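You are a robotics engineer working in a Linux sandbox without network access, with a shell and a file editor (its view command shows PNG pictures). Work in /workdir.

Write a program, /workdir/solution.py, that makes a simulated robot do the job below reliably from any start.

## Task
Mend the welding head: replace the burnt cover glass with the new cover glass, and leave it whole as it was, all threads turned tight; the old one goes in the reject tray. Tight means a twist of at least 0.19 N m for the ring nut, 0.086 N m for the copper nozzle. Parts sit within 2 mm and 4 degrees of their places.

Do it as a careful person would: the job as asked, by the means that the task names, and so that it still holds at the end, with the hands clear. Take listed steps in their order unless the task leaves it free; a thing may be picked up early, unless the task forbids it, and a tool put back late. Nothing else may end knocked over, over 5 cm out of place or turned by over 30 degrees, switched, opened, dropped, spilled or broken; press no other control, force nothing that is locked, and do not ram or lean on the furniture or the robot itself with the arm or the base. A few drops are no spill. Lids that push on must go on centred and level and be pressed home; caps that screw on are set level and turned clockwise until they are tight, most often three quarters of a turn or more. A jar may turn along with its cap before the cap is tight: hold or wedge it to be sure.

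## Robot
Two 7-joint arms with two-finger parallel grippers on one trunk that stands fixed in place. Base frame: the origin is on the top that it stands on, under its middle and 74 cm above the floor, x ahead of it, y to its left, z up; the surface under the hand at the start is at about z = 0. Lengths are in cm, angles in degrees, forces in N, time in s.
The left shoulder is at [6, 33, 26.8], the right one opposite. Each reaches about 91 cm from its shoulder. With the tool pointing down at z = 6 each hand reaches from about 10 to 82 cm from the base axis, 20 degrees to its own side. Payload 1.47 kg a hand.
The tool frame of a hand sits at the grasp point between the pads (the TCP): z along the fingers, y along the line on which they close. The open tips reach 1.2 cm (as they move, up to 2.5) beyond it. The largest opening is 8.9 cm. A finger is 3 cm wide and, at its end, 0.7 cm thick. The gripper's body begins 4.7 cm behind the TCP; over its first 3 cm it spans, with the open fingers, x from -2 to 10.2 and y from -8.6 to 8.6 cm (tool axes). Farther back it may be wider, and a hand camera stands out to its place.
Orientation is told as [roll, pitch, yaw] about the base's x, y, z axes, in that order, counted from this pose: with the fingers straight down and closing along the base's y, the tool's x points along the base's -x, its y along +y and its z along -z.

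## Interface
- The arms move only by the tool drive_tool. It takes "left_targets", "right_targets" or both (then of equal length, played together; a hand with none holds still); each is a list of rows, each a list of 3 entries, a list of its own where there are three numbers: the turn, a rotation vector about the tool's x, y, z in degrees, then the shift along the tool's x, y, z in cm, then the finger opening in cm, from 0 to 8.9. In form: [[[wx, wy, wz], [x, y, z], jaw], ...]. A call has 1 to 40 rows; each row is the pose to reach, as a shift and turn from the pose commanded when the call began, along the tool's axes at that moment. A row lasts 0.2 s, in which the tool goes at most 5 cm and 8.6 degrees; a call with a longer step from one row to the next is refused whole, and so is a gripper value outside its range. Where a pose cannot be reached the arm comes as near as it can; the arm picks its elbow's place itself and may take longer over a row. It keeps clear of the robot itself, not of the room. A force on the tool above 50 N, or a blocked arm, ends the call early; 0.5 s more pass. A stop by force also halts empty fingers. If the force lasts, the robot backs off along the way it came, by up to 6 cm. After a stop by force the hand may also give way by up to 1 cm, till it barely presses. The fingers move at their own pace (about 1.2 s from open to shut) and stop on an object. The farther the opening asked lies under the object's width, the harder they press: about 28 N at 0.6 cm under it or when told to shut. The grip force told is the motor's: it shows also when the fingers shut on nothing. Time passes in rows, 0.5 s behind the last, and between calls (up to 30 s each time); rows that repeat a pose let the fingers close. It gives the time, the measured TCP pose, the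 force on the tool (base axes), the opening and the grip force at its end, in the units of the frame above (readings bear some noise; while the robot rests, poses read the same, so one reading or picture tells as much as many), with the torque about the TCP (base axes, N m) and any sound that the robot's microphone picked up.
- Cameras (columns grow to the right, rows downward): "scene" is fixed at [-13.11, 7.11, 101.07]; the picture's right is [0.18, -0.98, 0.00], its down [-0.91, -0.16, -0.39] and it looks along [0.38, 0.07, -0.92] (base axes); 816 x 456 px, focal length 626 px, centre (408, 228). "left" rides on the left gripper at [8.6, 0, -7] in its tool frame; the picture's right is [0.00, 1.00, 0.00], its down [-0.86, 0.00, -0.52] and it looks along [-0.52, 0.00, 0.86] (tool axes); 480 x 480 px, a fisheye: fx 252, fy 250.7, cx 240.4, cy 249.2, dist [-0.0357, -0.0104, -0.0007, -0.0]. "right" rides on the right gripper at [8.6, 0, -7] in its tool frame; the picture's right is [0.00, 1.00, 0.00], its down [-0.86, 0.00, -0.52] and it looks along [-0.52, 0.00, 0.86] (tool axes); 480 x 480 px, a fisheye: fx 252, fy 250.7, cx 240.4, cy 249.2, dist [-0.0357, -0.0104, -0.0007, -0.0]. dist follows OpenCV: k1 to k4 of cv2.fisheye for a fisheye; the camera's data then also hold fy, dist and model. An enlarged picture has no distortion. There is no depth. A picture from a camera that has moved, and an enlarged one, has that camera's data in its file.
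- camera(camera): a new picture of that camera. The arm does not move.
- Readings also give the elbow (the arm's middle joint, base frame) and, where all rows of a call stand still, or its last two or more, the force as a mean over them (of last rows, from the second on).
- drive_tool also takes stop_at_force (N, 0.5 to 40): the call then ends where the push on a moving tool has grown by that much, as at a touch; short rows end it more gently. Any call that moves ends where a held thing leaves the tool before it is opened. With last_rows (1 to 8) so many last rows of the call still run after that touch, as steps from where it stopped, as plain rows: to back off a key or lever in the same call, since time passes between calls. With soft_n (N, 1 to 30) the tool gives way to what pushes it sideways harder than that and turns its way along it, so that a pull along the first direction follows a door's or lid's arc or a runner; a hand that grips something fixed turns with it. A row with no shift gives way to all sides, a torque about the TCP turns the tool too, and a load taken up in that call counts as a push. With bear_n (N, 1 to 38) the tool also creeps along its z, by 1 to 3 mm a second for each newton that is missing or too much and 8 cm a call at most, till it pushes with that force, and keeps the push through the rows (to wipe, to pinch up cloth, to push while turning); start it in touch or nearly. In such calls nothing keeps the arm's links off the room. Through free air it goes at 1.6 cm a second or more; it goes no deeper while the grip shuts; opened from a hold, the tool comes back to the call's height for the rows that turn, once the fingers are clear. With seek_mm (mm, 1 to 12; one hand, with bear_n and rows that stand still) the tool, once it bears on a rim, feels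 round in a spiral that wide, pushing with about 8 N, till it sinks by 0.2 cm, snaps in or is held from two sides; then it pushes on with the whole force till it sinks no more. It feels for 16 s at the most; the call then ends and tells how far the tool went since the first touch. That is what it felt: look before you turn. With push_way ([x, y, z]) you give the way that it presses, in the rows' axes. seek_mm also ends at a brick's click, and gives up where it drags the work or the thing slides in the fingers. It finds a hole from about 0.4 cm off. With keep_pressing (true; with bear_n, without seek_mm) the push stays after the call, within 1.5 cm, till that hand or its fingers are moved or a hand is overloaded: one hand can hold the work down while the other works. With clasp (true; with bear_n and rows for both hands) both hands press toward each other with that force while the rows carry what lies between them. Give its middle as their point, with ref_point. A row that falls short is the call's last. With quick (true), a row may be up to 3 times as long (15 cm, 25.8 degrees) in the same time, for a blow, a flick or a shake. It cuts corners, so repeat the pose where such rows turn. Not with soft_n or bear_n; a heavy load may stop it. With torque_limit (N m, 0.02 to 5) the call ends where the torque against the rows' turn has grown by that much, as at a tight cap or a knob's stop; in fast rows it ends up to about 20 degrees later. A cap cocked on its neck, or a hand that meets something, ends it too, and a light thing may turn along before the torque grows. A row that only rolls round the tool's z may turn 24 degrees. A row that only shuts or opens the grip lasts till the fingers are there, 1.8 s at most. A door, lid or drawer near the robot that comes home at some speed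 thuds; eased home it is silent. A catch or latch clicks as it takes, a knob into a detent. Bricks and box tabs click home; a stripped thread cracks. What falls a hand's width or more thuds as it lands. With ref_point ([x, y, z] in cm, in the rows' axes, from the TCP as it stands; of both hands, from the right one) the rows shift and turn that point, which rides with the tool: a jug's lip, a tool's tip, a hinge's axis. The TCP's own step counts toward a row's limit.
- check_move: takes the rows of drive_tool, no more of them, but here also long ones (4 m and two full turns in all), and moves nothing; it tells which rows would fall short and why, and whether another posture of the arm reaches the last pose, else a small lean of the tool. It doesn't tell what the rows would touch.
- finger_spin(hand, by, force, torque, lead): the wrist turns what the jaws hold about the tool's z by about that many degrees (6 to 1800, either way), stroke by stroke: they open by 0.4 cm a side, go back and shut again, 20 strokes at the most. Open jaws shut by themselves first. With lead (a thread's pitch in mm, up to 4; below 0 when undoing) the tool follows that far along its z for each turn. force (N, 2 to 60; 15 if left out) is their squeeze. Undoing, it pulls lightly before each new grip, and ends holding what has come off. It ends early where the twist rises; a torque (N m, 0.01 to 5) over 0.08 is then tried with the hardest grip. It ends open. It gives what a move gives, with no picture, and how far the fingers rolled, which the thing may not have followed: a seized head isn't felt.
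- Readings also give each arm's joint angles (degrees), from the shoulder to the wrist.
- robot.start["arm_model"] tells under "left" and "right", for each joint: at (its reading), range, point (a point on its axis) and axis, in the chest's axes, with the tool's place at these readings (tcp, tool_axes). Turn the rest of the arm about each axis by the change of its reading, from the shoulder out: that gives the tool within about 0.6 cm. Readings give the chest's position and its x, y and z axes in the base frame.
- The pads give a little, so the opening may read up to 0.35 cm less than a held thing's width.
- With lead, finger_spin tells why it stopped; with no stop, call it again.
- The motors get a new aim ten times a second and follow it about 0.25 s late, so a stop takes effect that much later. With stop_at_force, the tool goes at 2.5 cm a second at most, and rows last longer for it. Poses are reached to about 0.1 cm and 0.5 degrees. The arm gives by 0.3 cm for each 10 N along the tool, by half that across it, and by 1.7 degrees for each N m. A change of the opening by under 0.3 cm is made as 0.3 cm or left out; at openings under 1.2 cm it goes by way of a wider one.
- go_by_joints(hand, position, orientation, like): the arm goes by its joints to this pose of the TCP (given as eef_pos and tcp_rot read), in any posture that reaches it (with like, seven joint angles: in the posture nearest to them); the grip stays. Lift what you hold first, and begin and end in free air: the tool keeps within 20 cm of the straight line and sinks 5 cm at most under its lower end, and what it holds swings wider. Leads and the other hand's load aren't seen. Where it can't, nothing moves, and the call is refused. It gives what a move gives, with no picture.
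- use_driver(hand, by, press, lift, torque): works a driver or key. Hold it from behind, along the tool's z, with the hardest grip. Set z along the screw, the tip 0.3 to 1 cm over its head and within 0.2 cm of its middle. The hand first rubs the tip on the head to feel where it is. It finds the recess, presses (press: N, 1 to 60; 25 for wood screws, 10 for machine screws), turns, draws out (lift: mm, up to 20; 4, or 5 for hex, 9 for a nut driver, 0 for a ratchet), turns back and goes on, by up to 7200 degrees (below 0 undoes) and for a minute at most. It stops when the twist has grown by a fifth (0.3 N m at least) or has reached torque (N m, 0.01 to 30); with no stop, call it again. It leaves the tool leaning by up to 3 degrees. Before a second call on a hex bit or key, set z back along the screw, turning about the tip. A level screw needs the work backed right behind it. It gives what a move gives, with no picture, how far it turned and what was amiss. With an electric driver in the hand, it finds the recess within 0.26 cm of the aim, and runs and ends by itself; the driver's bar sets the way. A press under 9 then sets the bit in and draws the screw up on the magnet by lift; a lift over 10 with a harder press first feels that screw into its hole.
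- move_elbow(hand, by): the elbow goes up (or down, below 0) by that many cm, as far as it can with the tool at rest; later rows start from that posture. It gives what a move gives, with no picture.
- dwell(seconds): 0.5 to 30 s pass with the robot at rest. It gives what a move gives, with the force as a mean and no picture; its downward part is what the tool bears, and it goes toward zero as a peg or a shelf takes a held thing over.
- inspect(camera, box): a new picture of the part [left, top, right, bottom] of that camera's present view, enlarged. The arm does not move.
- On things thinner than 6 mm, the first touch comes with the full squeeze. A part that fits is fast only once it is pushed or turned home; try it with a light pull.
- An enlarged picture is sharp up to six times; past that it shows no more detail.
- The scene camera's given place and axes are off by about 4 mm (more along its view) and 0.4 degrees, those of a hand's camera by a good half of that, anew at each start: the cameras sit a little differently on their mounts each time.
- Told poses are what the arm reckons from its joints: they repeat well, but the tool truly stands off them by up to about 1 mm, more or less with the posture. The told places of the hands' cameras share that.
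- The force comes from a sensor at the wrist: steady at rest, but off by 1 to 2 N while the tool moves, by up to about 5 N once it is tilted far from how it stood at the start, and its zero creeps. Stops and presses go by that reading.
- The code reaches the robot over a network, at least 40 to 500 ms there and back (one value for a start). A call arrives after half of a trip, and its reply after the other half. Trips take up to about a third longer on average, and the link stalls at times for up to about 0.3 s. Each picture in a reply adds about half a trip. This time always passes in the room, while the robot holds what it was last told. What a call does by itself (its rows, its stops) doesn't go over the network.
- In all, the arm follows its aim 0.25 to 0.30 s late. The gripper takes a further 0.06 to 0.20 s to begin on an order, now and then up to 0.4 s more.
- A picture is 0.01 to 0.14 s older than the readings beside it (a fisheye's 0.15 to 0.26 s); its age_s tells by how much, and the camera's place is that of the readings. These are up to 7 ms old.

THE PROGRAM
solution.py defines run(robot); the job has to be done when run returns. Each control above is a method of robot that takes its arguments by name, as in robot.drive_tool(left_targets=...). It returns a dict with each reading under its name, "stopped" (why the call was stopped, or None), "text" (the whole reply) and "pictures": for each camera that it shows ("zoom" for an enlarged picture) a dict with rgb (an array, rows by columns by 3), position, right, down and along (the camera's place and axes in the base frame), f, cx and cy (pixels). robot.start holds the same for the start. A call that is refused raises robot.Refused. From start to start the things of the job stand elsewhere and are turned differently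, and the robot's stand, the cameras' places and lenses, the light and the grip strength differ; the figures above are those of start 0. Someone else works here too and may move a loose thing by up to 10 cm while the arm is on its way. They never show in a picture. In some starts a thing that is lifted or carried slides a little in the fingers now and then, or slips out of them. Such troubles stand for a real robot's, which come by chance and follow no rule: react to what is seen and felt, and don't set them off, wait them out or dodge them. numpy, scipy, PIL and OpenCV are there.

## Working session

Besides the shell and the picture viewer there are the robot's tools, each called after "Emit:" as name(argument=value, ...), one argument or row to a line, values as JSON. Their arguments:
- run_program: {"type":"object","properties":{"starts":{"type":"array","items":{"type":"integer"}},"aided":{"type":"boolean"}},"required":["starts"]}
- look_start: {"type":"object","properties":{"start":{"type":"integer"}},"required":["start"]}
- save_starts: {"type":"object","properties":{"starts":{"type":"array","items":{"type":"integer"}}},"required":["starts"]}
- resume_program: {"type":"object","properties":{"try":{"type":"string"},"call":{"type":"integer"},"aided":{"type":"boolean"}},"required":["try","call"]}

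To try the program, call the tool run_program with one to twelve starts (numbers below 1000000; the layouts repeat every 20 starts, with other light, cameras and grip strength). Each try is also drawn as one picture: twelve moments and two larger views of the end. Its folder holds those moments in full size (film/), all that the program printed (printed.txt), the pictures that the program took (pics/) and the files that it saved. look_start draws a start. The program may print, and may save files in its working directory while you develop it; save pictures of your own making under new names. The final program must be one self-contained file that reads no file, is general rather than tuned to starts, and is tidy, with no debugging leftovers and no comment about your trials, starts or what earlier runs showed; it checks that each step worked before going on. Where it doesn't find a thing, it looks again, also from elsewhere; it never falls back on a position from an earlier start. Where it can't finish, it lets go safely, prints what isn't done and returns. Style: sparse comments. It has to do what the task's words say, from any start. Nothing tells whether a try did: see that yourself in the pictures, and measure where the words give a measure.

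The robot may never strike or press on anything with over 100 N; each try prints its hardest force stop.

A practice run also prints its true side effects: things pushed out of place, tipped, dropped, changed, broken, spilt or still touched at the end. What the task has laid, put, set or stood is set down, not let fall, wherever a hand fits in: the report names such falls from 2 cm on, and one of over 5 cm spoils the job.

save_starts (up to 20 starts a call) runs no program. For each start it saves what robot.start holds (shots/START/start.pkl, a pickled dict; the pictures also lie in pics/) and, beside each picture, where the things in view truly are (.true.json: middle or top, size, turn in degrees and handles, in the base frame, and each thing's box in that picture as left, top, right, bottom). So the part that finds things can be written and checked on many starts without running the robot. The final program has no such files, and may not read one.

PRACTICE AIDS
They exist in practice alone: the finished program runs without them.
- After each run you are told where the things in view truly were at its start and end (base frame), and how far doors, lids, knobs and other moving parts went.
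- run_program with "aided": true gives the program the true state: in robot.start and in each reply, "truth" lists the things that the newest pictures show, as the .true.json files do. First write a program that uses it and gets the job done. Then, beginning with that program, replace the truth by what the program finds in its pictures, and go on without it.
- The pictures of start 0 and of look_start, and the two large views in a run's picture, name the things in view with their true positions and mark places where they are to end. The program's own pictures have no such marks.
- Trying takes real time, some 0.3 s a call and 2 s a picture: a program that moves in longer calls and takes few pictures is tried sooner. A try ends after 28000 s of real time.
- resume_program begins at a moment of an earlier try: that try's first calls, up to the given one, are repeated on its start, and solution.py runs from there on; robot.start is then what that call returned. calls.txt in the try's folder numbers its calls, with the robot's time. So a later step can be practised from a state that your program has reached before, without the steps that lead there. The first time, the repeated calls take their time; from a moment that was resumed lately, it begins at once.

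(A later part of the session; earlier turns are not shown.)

```bash
cd /workdir && ls && ls dev runs && cat dev/motion.py && cat dev/dbg.py && cat dev/s1.py
```

```text
dev
pics
runs
shots
solution.py
start0
dev:
base.py
dbg.py
e1.py
e2.py
e3.py
e4.py
e5.py
e6.py
e7.py
e8.py
e9.py
motion.py
s1.py
sheet.py

runs:
002_start0
003_start0
004_start0
005_start0
006_start0
006_start14
007_start0
008_start0
008_start14
009_start0
010_start0
011_start0
012_start0
013_start1
013_start13
013_start14
013_start18
013_start2
013_start3
013_start5
013_start7
"""Replace the cover glass of the welding head.

The ring nut is undone and lifted off together with the cone, shield and nozzle, so the
nozzle's thread stays shut. Lengths are in cm, angles in degrees, forces in N.
"""
from collections import namedtuple

import cv2
import numpy as np
from scipy import ndimage
from scipy.optimize import least_squares
from scipy.spatial.transform import Rotation

UP = np.array([0.0, 0.0, 1.0])
DOWN = np.diag([-1.0, 1.0, -1.0])
SHOULDER = {"left": np.array([6.0, 33.0]), "right": np.array([6.0, -33.0])}


class Trouble(Exception):
    pass


def unit(v):
    return v / np.maximum(np.linalg.norm(v, axis=-1, keepdims=True), 1e-9)


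def at(xy, z):
    return np.array([xy[0], xy[1], z], float)


def turn(rotvec):
    return Rotation.from_rotvec(rotvec, degrees=True).as_matrix()


def bearing(v):
    return float(np.degrees(np.arctan2(v[1], v[0])))


def heading(angle):
    return np.array([np.cos(np.radians(angle)), np.sin(np.radians(angle)), 0.0])


def apart(a, b):
    return float(np.hypot(a[0] - b[0], a[1] - b[1]))


def tip_reach(opening):
    """How far the fingertips stand beyond the TCP."""
    return float(np.interp(opening, [2.2, 3, 4, 5, 6, 7, 8.9], [2.52, 2.47, 2.39, 2.27, 2.09, 1.87, 1.21]))


# ---------------------------------------------------------------- arms

class Pose(namedtuple("Pose", "p yaw lean")):
    """A TCP pose: place, unwrapped yaw, and a lean (rotation vector) away from pointing down."""

    def __new__(cls, p, yaw, lean=(0, 0, 0)):
        return super().__new__(cls, np.array(p, float), float(yaw), np.array(lean, float))

    @property
    def axes(self):
        return turn(self.lean) @ turn(UP * self.yaw) @ DOWN

    def shifted(self, by):
        return Pose(self.p + by, self.yaw, self.lean)

    def at_height(self, z):
        return Pose(at(self.p, z), self.yaw, self.lean)

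    def toward(self, other, t):
        return Pose(*(a + (b - a) * t for a, b in zip(self, other)))


def steps_between(a, b, step=4.0, swing=8.0):
    shift, lean = np.linalg.norm(b.p - a.p), np.linalg.norm(b.lean - a.lean)
    n = max(1, int(np.ceil(max(shift / step, (abs(b.yaw - a.yaw) + lean) / swing) - 1e-6)))
    return [a.toward(b, (i + 1) / n) for i in range(n)]


class Arm:
    def __init__(self, robot, side):
        self.robot, self.side = robot, side
        self.aim = Pose(np.zeros(3), 0.0)
        self.read(robot.start)
        self.aim = self.measured()
        self.jaw = min(self.opening, 8.9)

    def read(self, reply):
        self.reply = reply
        self.pos = np.array(reply[self.side + "_eef_pos"], float)
        self.axes = Rotation.from_euler("xyz", reply[self.side + "_tcp_rot"], degrees=True).as_matrix() @ DOWN
        self.force = np.array(reply[self.side + "_force"], float)
        self.twist = float(reply[self.side + "_ft_torque"][2])
        self.opening = float(reply[self.side + "_opening"])
        self.squeeze = float(reply[self.side + "_grasp_force"])

    def measured(self):
        normal = np.cross(-UP, self.axes[:, 2])
        lean = unit(normal) * np.degrees(np.arctan2(np.linalg.norm(normal), -self.axes[2, 2]))
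        yaw = bearing((turn(-lean) @ self.axes @ DOWN)[:, 0])
        return Pose(self.pos, self.aim.yaw + (yaw - self.aim.yaw + 180) % 360 - 180, lean)

    def rows(self, track):
        back = self.aim.axes.T
        return {self.side + "_targets": [
            [Rotation.from_matrix(back @ pose.axes).as_rotvec(degrees=True).tolist(),
             (back @ (pose.p - self.aim.p)).tolist(), float(jaw)] for pose, jaw in track]}

    def play(self, track, **options):
        """Drive through (pose, opening) rows; False if the arm stopped or fell short."""
        while track:
            n = next((i for i, (pose, _) in enumerate(track) if i == 40 or abs(pose.yaw - self.aim.yaw) > 175), len(track))
            part, track = track[:n], track[n:]
            start, (end, self.jaw) = self.aim, part[-1]
            self.read(self.robot.drive_tool(**self.rows(part), **options))
            stopped = self.reply["stopped"]
            if stopped and "row's line" in stopped and end.yaw == start.yaw:
                way = unit(end.p - start.p)
                self.aim = start.shifted(way * ((self.pos - start.p) @ way))
                return False
            if stopped or "out of reach" in self.reply["text"]:
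                self.aim = start.toward(end, 0.5)
                self.aim = self.measured()
                return False
            self.aim = end
        return True

    def move(self, *poses, jaw=None, step=4.0, rest=0, **options):
        track, last = [], self.aim
        for pose in poses:
            rolls = np.allclose(pose.p, last.p) and np.allclose(pose.lean, last.lean)
            track += steps_between(last, pose, step, 22.6 if rolls else 8.0)
            last = pose
        jaw = self.jaw if jaw is None else jaw
        return self.play([(pose, jaw) for pose in track + [last] * rest], **options)

    def set_jaw(self, opening):
        return self.play([(self.aim, opening)])

    def reaches(self, *poses):
        track, last = [], self.aim
        for pose in poses:
            track += steps_between(last, pose, 12.0, 45.0)
            last = pose
        reply = self.robot.check_move(**self.rows([(pose, self.jaw) for pose in track[:40]]))
        return "fall short" not in reply["text"]

    def most_yaw(self, p):
        """The largest yaw at p before the wrist's last joint runs out."""
        return bearing(p[:2] - SHOULDER[self.side]) - 10


def park(arm):
    """Swing the idle arm round its shoulder, away from the work."""
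    centre, start = SHOULDER[arm.side], arm.aim
    first, radius = bearing(start.p[:2] - centre), apart(start.p, centre)
    poses = []
    for angle in np.linspace(first, 140, int(abs(140 - first) / 7) + 2)[1:]:
        reach = np.interp(angle, [max(first, 60), 140], [radius, 42])
        height = np.interp(angle, [first, first + 25], [start.p[2], max(start.p[2], 42)])
        poses.append(Pose(at(centre, height) + reach * heading(angle), start.yaw + angle - first))
    return arm.move(*poses, step=4.9)
import pickle
def truth(r, name):
    for t in r.get('truth', []):
        if t['name'] == name and 'centre' in t: return t
def ptruth(r, *names):
    for t in r.get('truth', []):
        if 'centre' in t and (t['name'] not in ('leaflet','bench bin') if not names else any(n in t['name'] for n in names)):
            print('      *', t['name'], t['centre'], 'yaw', t['yaw'], 'tilt', t['tilt'])
def extra(r):
    return ' / '.join(l for l in r['text'].split('\n') if not l.startswith(('left_','right_','chest','clock')) and 'joints allow' not in l)
_read = Arm.read
def _logread(s, r):
    _read(s, r); k = s.side
    print(f"[{k[0]}] t={r['clock']} p={r[k+'_eef_pos']} rpy={r[k+'_tcp_rot']} F={r[k+'_force']} T={r[k+'_ft_torque']} o={s.opening} g={s.squeeze} j7={r[k+'_joint angles'][6]}", extra(r)[:150])
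Arm.read = _logread
def fish(pic, P):
    d = np.asarray(P, float) - pic['position']
    x, y, z = d @ pic['right'], d @ pic['down'], d @ pic['along']
    r = np.hypot(x, y); th = np.arctan2(r, z); k = pic['dist']
    td = th*(1+k[0]*th**2+k[1]*th**4+k[2]*th**6+k[3]*th**8); sc = td/np.maximum(r, 1e-9)
    return np.array([pic['cx']+pic['f']*x*sc, pic['cy']+pic['fy']*y*sc]), np.linalg.norm(d)
def run(robot):
    A = Arm(robot, 'right'); L = Arm(robot, 'left'); data = []
    p0 = robot.start['pictures']['right']; R0 = A.axes.copy(); t0 = A.pos.copy()
    def zoom(tag, P, rad):
        M = A.axes @ R0.T
        pic = dict(p0, position=A.pos + M@(p0['position']-t0), right=M@p0['right'], down=M@p0['down'], along=M@p0['along'])
        (u, v), d = fish(pic, P); h = 252*rad/d
        r = robot.inspect(camera='right', box=[int(max(0,u-h)), int(max(0,v-h)), int(min(480,u+h)), int(min(480,v+h))])
        data.append(dict(tag=tag, pic=r['pictures']['zoom'], truth=r.get('truth'), pos=A.pos, axes=A.axes, opening=A.opening))
        pickle.dump(data, open('data.pkl', 'wb'))
        return r
    H = np.array(truth(robot.start, 'copper nozzle')['centre'])
    park(L); print(L.reply['left_joint angles'])
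    A.move(Pose([25, 0, A.aim.p[2]], 0), rest=1)
    r = robot.camera(camera='right'); ptruth(r, 'new', 'tray'); G = np.array(truth(r, 'new cover glass')['centre'])
    data.append(dict(tag='survey', pic=r['pictures']['right'], truth=r.get('truth'), pos=A.pos, axes=A.axes, opening=A.opening))
    c = H + [1, -3, 0]
    for z, yaw in ((27, 55), (27, -30), (20.5, -30), (20.5, 55)):
        pose = Pose(at(c, z), yaw)
        print('reach', A.reaches(pose))
        A.move(pose, rest=1, jaw=5.8); zoom('head', at(H, 15), 4.5)
    print([l for l in A.reply['text'].split('\n') if 'allow' in l])
    A.move(Pose([25, 0, 22], 0), jaw=4.2)
    for attempt in range(3):
        for yaw in (0, 20, -20, 40, -40, 60, -60, 80, -90, -120, -240):
            if yaw <= A.most_yaw(G) and A.reaches(Pose(at(G, 10), yaw), Pose(at(G, 3.4), yaw)): break
        else: print('no yaw'); return
        print('yaw', yaw)
        A.move(Pose(at(G, 10), yaw), rest=1, jaw=4.2)
        r = zoom('glass', G, 3.5); ptruth(r, 'new', 'tray')
        r = robot.camera(camera='right'); ptruth(r, 'new', 'tray')
        G2 = np.array(truth(r, 'new cover glass')['centre'])
        if apart(G, G2) < 0.2: break
        G = G2
    A.move(Pose(at(G, 3.4), yaw), step=3)
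    ptruth(zoom('glass low', G, 3.5), 'new')
    A.set_jaw(2.3)
    for k in range(2):
        for pose in (Pose(at(G, 7), yaw), Pose(at(G, 12), yaw), Pose([25, 0, 12], 0), Pose(at(G, 12), yaw), Pose(at(G, 4), yaw)):
            A.move(pose, rest=1)
            ptruth(zoom('held', A.pos - 1.5*UP, 3.5), 'new')
        A.move(Pose(at(G, 3.0), yaw), step=0.3, stop_at_force=3)
        A.set_jaw(4.2)
        if k == 0: A.set_jaw(2.3)
    A.move(Pose(at(G, 12), yaw))
```

```bash
cd /workdir && nproc && free -g && for k in 1 2 3 5 7 13 14 18; do echo "== $k"; grep -v '^\[' runs/013_start$k/printed.txt | head -30 | cut -c1-220; done | head -150
```

```text
2
               total        used        free      shared  buff/cache   available
Mem:               3           0           3           0           0           3
Swap:              0           0           0
== 1
      * new cover glass [17.8, -18.8, 0.8] yaw 64.0 tilt 0
      * reject tray [33.3, -10.7, 1.3] yaw -154.0 tilt 0
reach True
reach True
reach True
reach True
yaw 0
      * new cover glass [17.8, -18.8, 0.8] yaw 64.0 tilt 0
      * reject tray [33.3, -10.7, 1.3] yaw -154.0 tilt 0
      * new cover glass [17.8, -18.8, 0.8] yaw 64.0 tilt 0
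      * reject tray [33.3, -10.7, 1.3] yaw -154.0 tilt 0
      * new cover glass [17.8, -18.8, 0.8] yaw 64.0 tilt 0
      * new cover glass [17.8, -18.7, 4.4] yaw 64.0 tilt 0
      * new cover glass [17.8, -18.8, 9.4] yaw 64.0 tilt 0
      * new cover glass [25.0, 0.1, 9.4] yaw 64.0 tilt 0
      * new cover glass [17.8, -18.8, 9.4] yaw 64.0 tilt 0
      * new cover glass [17.8, -18.8, 1.4] yaw 64.0 tilt 0
      * new cover glass [17.8, -18.8, 4.4] yaw 65.0 tilt 0
      * new cover glass [17.8, -18.8, 9.4] yaw 65.0 tilt 0
      * new cover glass [25.0, 0.1, 9.5] yaw 65.0 tilt 0
      * new cover glass [17.7, -18.8, 9.4] yaw 65.0 tilt 0
      * new cover glass [17.8, -18.8, 1.4] yaw 65.0 tilt 0
== 2
      * new cover glass [12.1, 0.9, 0.8] yaw 85.0 tilt 0
      * reject tray [21.6, 7.5, 1.3] yaw -84.0 tilt 0
reach True
reach True
reach True
reach True
yaw 20
      * new cover glass [12.1, 0.9, 0.8] yaw 85.0 tilt 0
      * reject tray [21.6, 7.5, 1.3] yaw -84.0 tilt 0
      * new cover glass [12.1, 0.9, 0.8] yaw 85.0 tilt 0
      * reject tray [21.6, 7.5, 1.3] yaw -84.0 tilt 0
      * new cover glass [12.1, 0.9, 0.8] yaw 85.0 tilt 0
      * new cover glass [12.0, 0.9, 4.4] yaw 86.0 tilt 0
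      * new cover glass [12.0, 0.9, 9.4] yaw 86.0 tilt 0
      * new cover glass [25.0, 0.0, 9.4] yaw 65.0 tilt 0
      * new cover glass [12.1, 0.8, 9.4] yaw 86.0 tilt 0
      * new cover glass [12.1, 0.8, 1.4] yaw 86.0 tilt 0
      * new cover glass [12.1, 0.9, 4.4] yaw 86.0 tilt 0
      * new cover glass [12.1, 0.8, 9.4] yaw 86.0 tilt 0
      * new cover glass [25.0, 0.0, 9.3] yaw 66.0 tilt 0
      * new cover glass [12.0, 0.8, 9.3] yaw 86.0 tilt 0
      * new cover glass [12.0, 0.8, 1.4] yaw 85.0 tilt 0
== 3
      * new cover glass [32.3, -8.3, 0.8] yaw -50.0 tilt 0
      * reject tray [13.9, 3.6, 1.3] yaw 126.0 tilt 0
reach True
reach True
reach True
reach True
yaw 0
      * new cover glass [32.3, -8.3, 0.8] yaw -50.0 tilt 0
      * reject tray [13.9, 3.6, 1.3] yaw 126.0 tilt 0
      * new cover glass [32.3, -8.3, 0.8] yaw -50.0 tilt 0
      * reject tray [13.9, 3.6, 1.3] yaw 126.0 tilt 0
      * new cover glass [32.3, -8.3, 0.8] yaw -50.0 tilt 0
      * new cover glass [32.3, -8.2, 4.4] yaw -50.0 tilt 0
      * new cover glass [32.3, -8.2, 9.4] yaw -45.0 tilt 0
      * new cover glass [24.9, 0.1, 9.4] yaw -45.0 tilt 0
      * new cover glass [32.3, -8.2, 9.0] yaw -45.0 tilt 0
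      * new cover glass [32.2, -8.3, 1.0] yaw -45.0 tilt 0
      * new cover glass [32.3, -8.2, 4.1] yaw -45.0 tilt 0
      * new cover glass [32.3, -8.2, 9.2] yaw -45.0 tilt 0
      * new cover glass [25.0, 0.1, 9.1] yaw -45.0 tilt 0
      * new cover glass [32.2, -8.3, 9.1] yaw -45.0 tilt 0
      * new cover glass [32.3, -8.2, 1.2] yaw -45.0 tilt 0
== 5
      * new cover glass [24.7, -6.4, 0.8] yaw 96.0 tilt 0
reach True
reach True
reach True
reach True
yaw 0
      * new cover glass [24.7, -6.4, 0.8] yaw 96.0 tilt 0
      * reject tray [26.4, -18.7, 1.3] yaw -56.0 tilt 0
      * new cover glass [24.7, -6.4, 0.8] yaw 96.0 tilt 0
      * reject tray [26.4, -18.7, 1.3] yaw -56.0 tilt 0
      * new cover glass [24.7, -6.4, 0.8] yaw 96.0 tilt 0
      * new cover glass [24.7, -6.4, 4.4] yaw 96.0 tilt 0
      * new cover glass [24.7, -6.4, 9.4] yaw 96.0 tilt 0
      * new cover glass [25.0, 0.0, 9.4] yaw 96.0 tilt 0
      * new cover glass [24.7, -6.3, 9.4] yaw 96.0 tilt 0
      * new cover glass [24.7, -6.4, 1.4] yaw 96.0 tilt 0
      * new cover glass [24.7, -6.4, 4.3] yaw 96.0 tilt 0
      * new cover glass [24.7, -6.4, 9.4] yaw 96.0 tilt 0
      * new cover glass [25.0, 0.0, 9.3] yaw 96.0 tilt 0
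      * new cover glass [24.7, -6.3, 9.4] yaw 96.0 tilt 0
      * new cover glass [24.7, -6.4, 1.4] yaw 96.0 tilt 0
== 7
      * new cover glass [39.8, 0.4, 0.8] yaw 147.0 tilt 0
      * reject tray [40.9, -13.4, 1.3] yaw -86.0 tilt 0
reach True
reach True
reach True
reach True
yaw 0
      * new cover glass [39.8, 0.4, 0.8] yaw 147.0 tilt 0
      * reject tray [40.9, -13.4, 1.3] yaw -86.0 tilt 0
      * new cover glass [39.8, 0.4, 0.8] yaw 147.0 tilt 0
      * reject tray [40.9, -13.4, 1.3] yaw -86.0 tilt 0
      * new cover glass [39.8, 0.4, 0.8] yaw 147.0 tilt 0
      * new cover glass [39.8, 0.4, 4.5] yaw 147.0 tilt 0
      * new cover glass [39.8, 0.4, 9.5] yaw 147.0 tilt 0
      * new cover glass [25.0, 0.0, 9.4] yaw 147.0 tilt 0
      * new cover glass [39.7, 0.3, 9.4] yaw 147.0 tilt 0
      * new cover glass [39.7, 0.4, 1.4] yaw 147.0 tilt 0
      * new cover glass [39.7, 0.4, 4.5] yaw 146.0 tilt 0
      * new cover glass [39.7, 0.4, 9.5] yaw 146.0 tilt 0
      * new cover glass [25.0, 0.0, 9.4] yaw 146.0 tilt 0
      * new cover glass [39.8, 0.4, 9.5] yaw 146.0 tilt 0
      * new cover glass [39.7, 0.4, 1.4] yaw 146.0 tilt 0
== 13
      * new cover glass [23.2, 10.2, 0.8] yaw -129.0 tilt 0
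      * reject tray [31.9, -1.4, 1.3] yaw -116.0 tilt 0
reach True
reach True
reach True
reach True
yaw 0
      * new cover glass [23.2, 10.2, 0.8] yaw -129.0 tilt 0
      * reject tray [31.9, -1.4, 1.3] yaw -116.0 tilt 0
      * new cover glass [23.2, 10.2, 0.8] yaw -129.0 tilt 0
      * reject tray [31.9, -1.4, 1.3] yaw -116.0 tilt 0
      * new cover glass [23.2, 10.2, 0.8] yaw -129.0 tilt 0
      * new cover glass [23.2, 10.2, 4.4] yaw -129.0 tilt 0
      * new cover glass [23.3, 10.2, 9.4] yaw -129.0 tilt 0
      * new cover glass [25.0, 0.0, 9.4] yaw -129.0 tilt 0
      * new cover glass [23.2, 10.2, 9.4] yaw -129.0 tilt 0
      * new cover glass [23.3, 10.2, 1.4] yaw -129.0 tilt 0
      * new cover glass [23.3, 10.2, 4.4] yaw -130.0 tilt 0
      * new cover glass [23.2, 10.2, 9.4] yaw -130.0 tilt 0
      * new cover glass [25.0, 0.0, 9.5] yaw -130.0 tilt 0
      * new cover glass [23.3, 10.2, 9.4] yaw -130.0 tilt 0
      * new cover glass [23.2, 10.2, 1.4] yaw -130.0 tilt 0
== 14
      * new cover glass [4.6, 10.3, 0.8] yaw 76.0 tilt 0
      * reject tray [12.6, 0.5, 1.3] yaw -90.0 tilt 0
reach True
reach True
reach True
reach True
yaw 0
      * new cover glass [4.6, 10.3, 0.8] yaw 76.0 tilt 0
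      * reject tray [12.6, 0.5, 1.3] yaw -90.0 tilt 0
      * new cover glass [4.6, 10.3, 0.8] yaw 76.0 tilt 0
      * reject tray [12.6, 0.5, 1.3] yaw -90.0 tilt 0
      * new cover glass [4.6, 10.3, 0.8] yaw 76.0 tilt 0
```

```bash
cd /workdir && for k in 14 18; do echo "== $k"; grep -v '^\[r\]' runs/013_start$k/printed.txt | grep -v '\* ' | cut -c1-220; done; cat dev/sheet.py; python3 - <<'E'
import pickle, numpy as np, cv2
ims=[]
for k in [1,2,3,5,7,13,14,18]:
    d=pickle.load(open(f'runs/013_start{k}/data.pkl','rb'))
    ims.append(d[0]['pic']['rgb'])
    if k==1:
        print([x['tag'] for x in d]); print({a:(b if a!='rgb' else b.shape) for a,b in d[0]['pic'].items()}); print({a:(b if a!='rgb' else b.shape) for a,b in d[1]['pic'].items()}); print(d[1]['truth'])
rows=[np.hstack(ims[i:i+4]) for i in (0,4)]
cv2.imwrite('/tmp/a.png',np.vstack(rows)[:,:,::-1])
E
```

```text
== 14
[l] t=0.0 p=[18.62, 70.99, 36.44] rpy=[0.0, 0.0, 0.0] F=[0.0, 0.0, 0.0] T=[0.0, 0.0, 0.0] o=8.88 g=0.2 j7=104.0 
[l] t=4.5 p=[-26.18, 59.96, 42.03] rpy=[-0.1, -0.1, 68.5] F=[-0.2, 0.1, 0.5] T=[-0.02, -0.03, -0.01] o=8.88 g=0.1 j7=110.6 
[-121.9, -9.0, -16.0, 94.5, -2.4, 94.2, 110.6]
reach True
reach True
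reach True
reach True
["right joints allow a turn about the tool's z of: [100.0, -20.0]"]
yaw 0
== 18
[l] t=0.0 p=[40.07, 43.04, 35.09] rpy=[0.0, -0.1, -0.1] F=[0.0, 0.0, 0.0] T=[0.0, 0.0, 0.0] o=8.88 g=0.1 j7=150.8 head pan, tilt: [21.2, 71.7]
[l] t=4.7 p=[-26.19, 60.06, 41.99] rpy=[-0.3, 0.2, 123.7] F=[-0.2, -0.3, 0.0] T=[0.05, -0.02, -0.01] o=8.88 g=0.0 j7=168.1 head pan, tilt: [21.2, 71.7]
[-105.0, -9.9, -30.6, 94.3, -4.8, 94.5, 168.1]
reach True
reach True
reach True
reach True
["right joints allow a turn about the tool's z of: [330.0, -20.0]"]
yaw -20
import sys,glob,os
from PIL import Image, ImageDraw
def sheet(files,out,cols=4,size=400):
    rows=(len(files)+cols-1)//cols
    W=Image.new('RGB',(cols*size,rows*size))
    for i,f in enumerate(files):
        im=Image.open(f).convert('RGB'); s=size/max(im.size); im=im.resize((int(im.width*s),int(im.height*s)),Image.LANCZOS)
        ImageDraw.Draw(im).text((3,3),os.path.basename(f),fill=(255,255,0))
        W.paste(im,((i%cols)*size,(i//cols)*size))
    W.save(out)
if __name__=='__main__':
    sheet(sys.argv[4:],sys.argv[1],int(sys.argv[2]),int(sys.argv[3]))
['survey', 'head', 'head', 'head', 'head', 'glass', 'glass low', 'held', 'held', 'held', 'held', 'held', 'held', 'held', 'held', 'held', 'held']
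{'position': array([1.639e+01, 1.000e-02, 4.564e+01]), 'right': array([ 1.e-03,  1.e+00, -3.e-04]), 'down': array([ 8.564e-01, -7.000e-04,  5.163e-01]), 'along': array([ 5.163e-01, -7.000e-04, -8.564e-01]), 'f': 252.0, 'cx': 240.4, 'cy': 249.2, 'fy': 250.7, 'dist': array([-0.0357, -0.0104, -0.0007, -0.    ]), 'model': 'fisheye', 'age_s': 0.178, 'rgb': (480, 480, 3)}
{'position': array([ 2.309e+01, -1.000e-02,  3.400e+01]), 'right': array([-8.194e-01,  5.732e-01, -8.000e-04]), 'down': array([0.4905, 0.7018, 0.5165]), 'along': array([ 0.2966,  0.4228, -0.8563]), 'f': 1090.2, 'cx': 101.4, 'cy': 288.5, 'age_s': 0.173, 'rgb': (480, 480, 3)}
[{'name': 'new cover glass', 'centre': [17.8, -18.8, 0.8], 'size': [3.0, 3.0, 1.6], 'yaw': 64.0, 'tilt': 0, 'foot_top_z': [0.0, 1.6]}, {'name': 'nose cone', 'centre': [27.0, 10.0, 11.4], 'size': [4.2, 4.2, 7.5], 'yaw': -90.0, 'tilt': 0, 'foot_top_z': [7.7, 15.2]}, {'name': 'spatter shield', 'centre': [27.0, 10.0, 13.9], 'size': [5.0, 5.0, 0.9], 'yaw': -90.0, 'tilt': 0, 'foot_top_z': [13.5, 14.4]}, {'name': 'ring nut', 'centre': [27.0, 10.0, 9.0], 'size': [5.2, 5.2, 4.5], 'yaw': -90.0, 'tilt': 0, 'foot_top_z': [6.8, 11.3]}, {'name': 'copper nozzle', 'centre': [27.0, 10.0, 15.8], 'size': [2.2, 2.2, 3.0], 'yaw': -90.0, 'tilt': 0, 'foot_top_z': [14.3, 17.3]}, {'name': 'reject tray', 'top': [33.3, -10.7, 0.4], 'size': [10.4, 8.4], 'yaw': -154.0}, {'name': 'leaflet', 'centre': [53.9, 11.2, 13.3], 'size': [42.0, 19.3, 26.5], 'yaw': -97.0, 'tilt': 0, 'foot_top_z': [0.0, 26.5]}, {'name': 'reject tray', 'centre': [33.3, -10.7, 1.3], 'size': [11.0, 9.0, 2.5], 'yaw': -154.0, 'tilt': 0, 'foot_top_z': [0.0, 2.5]}]
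```

View /tmp/a.png

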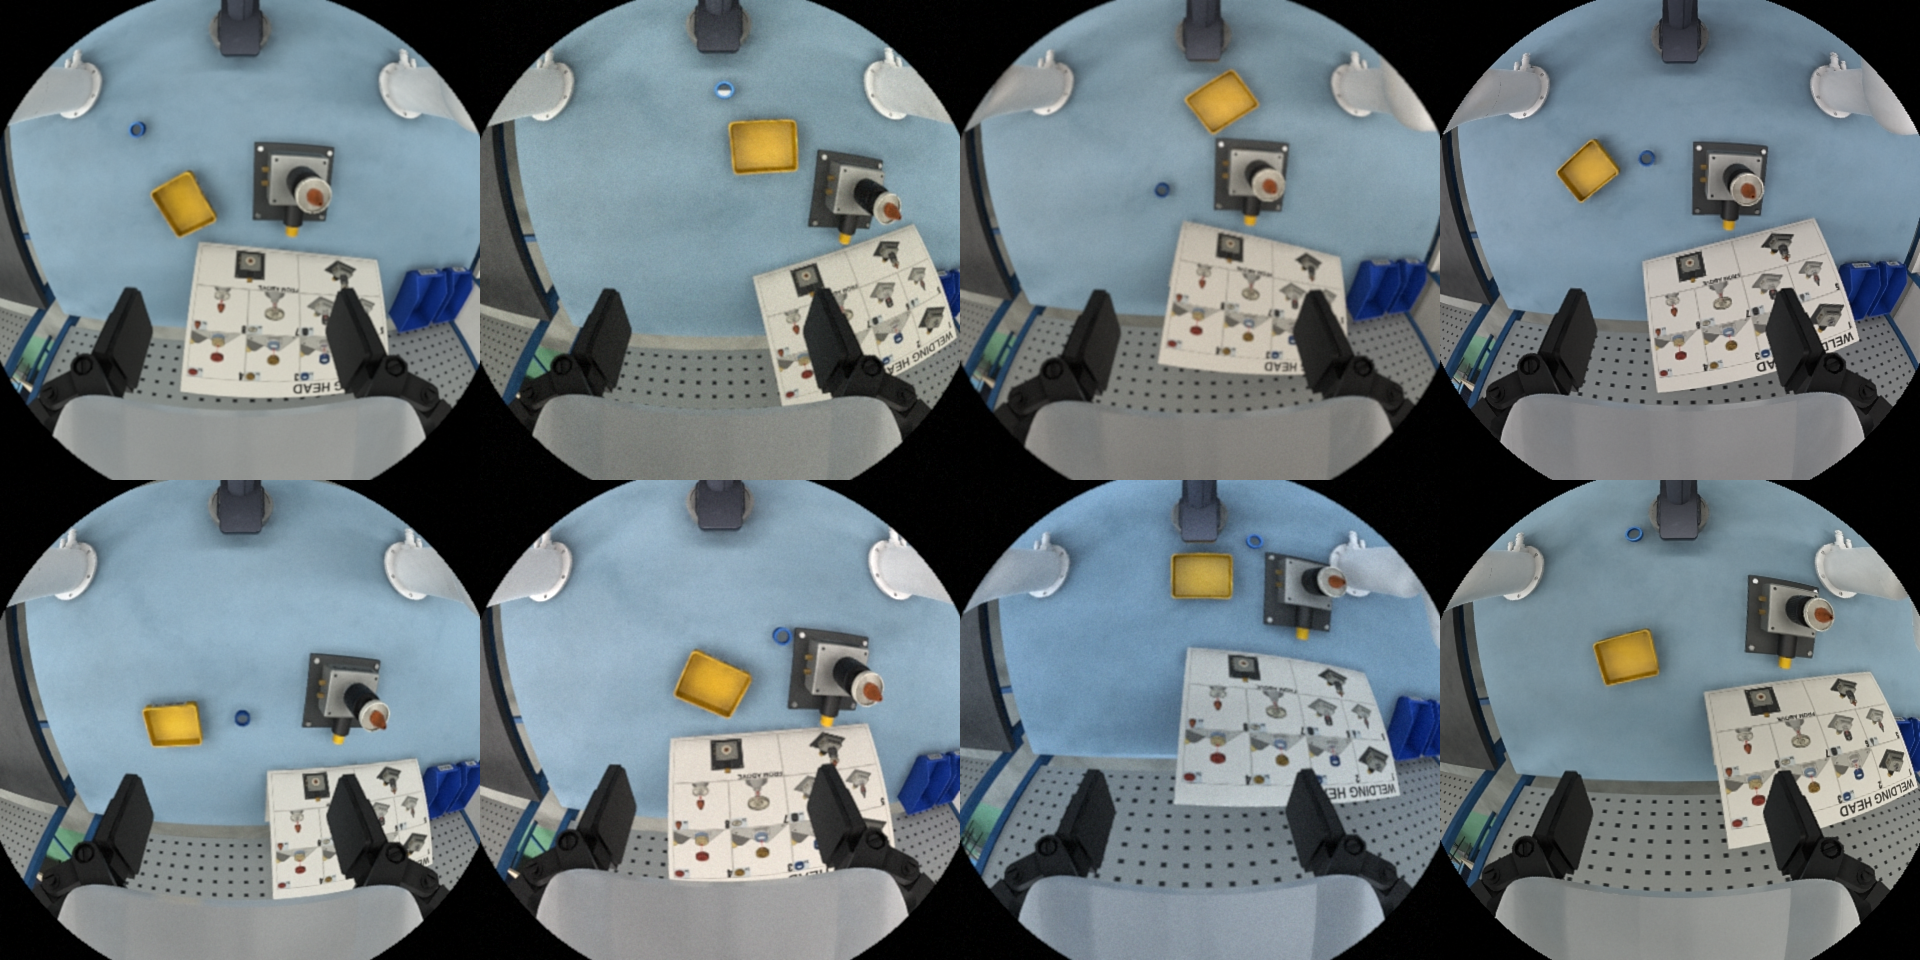

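```bash
cd /workdir && python3 - <<'E'
import pickle, numpy as np, cv2
rows=[]
for k in [1,2,3,14]:
    d=pickle.load(open(f'runs/013_start{k}/data.pkl','rb'))
    rows.append(np.hstack([cv2.resize(x['pic']['rgb'],(320,320),interpolation=cv2.INTER_AREA) for x in (d[1],d[2],d[3],d[5],d[6],d[8])]))
cv2.imwrite('/tmp/a.png',np.vstack(rows)[:,:,::-1])
E
python3 dev/sheet.py /tmp/b.png 4 440 runs/011_start0/pics/*zoom.png; ls runs/011_start0/pics/*zoom.png runs/012_start0/pics/
```

```text
runs/011_start0/pics/052_zoom.png
runs/011_start0/pics/062_zoom.png
runs/011_start0/pics/068_zoom.png
runs/011_start0/pics/072_zoom.png
runs/011_start0/pics/077_zoom.png
runs/011_start0/pics/081_zoom.png
runs/011_start0/pics/089_zoom.png
runs/011_start0/pics/095_zoom.png
runs/011_start0/pics/105_zoom.png

runs/012_start0/pics/:
106_zoom.json
106_zoom.png
113_right.json
113_right.png
114_zoom.json
114_zoom.png
117_right.json
117_right.png
127_right.json
127_right.png
128_zoom.json
128_zoom.png
130_right.json
130_right.png
133_right.json
133_right.png
136_right.json
136_right.png
140_right.json
140_right.png
144_right.json
144_right.png
147_right.json
147_right.png
151_right.json
151_right.png
155_right.json
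155_right.png
162_right.json
162_right.png
165_right.json
165_right.png
```

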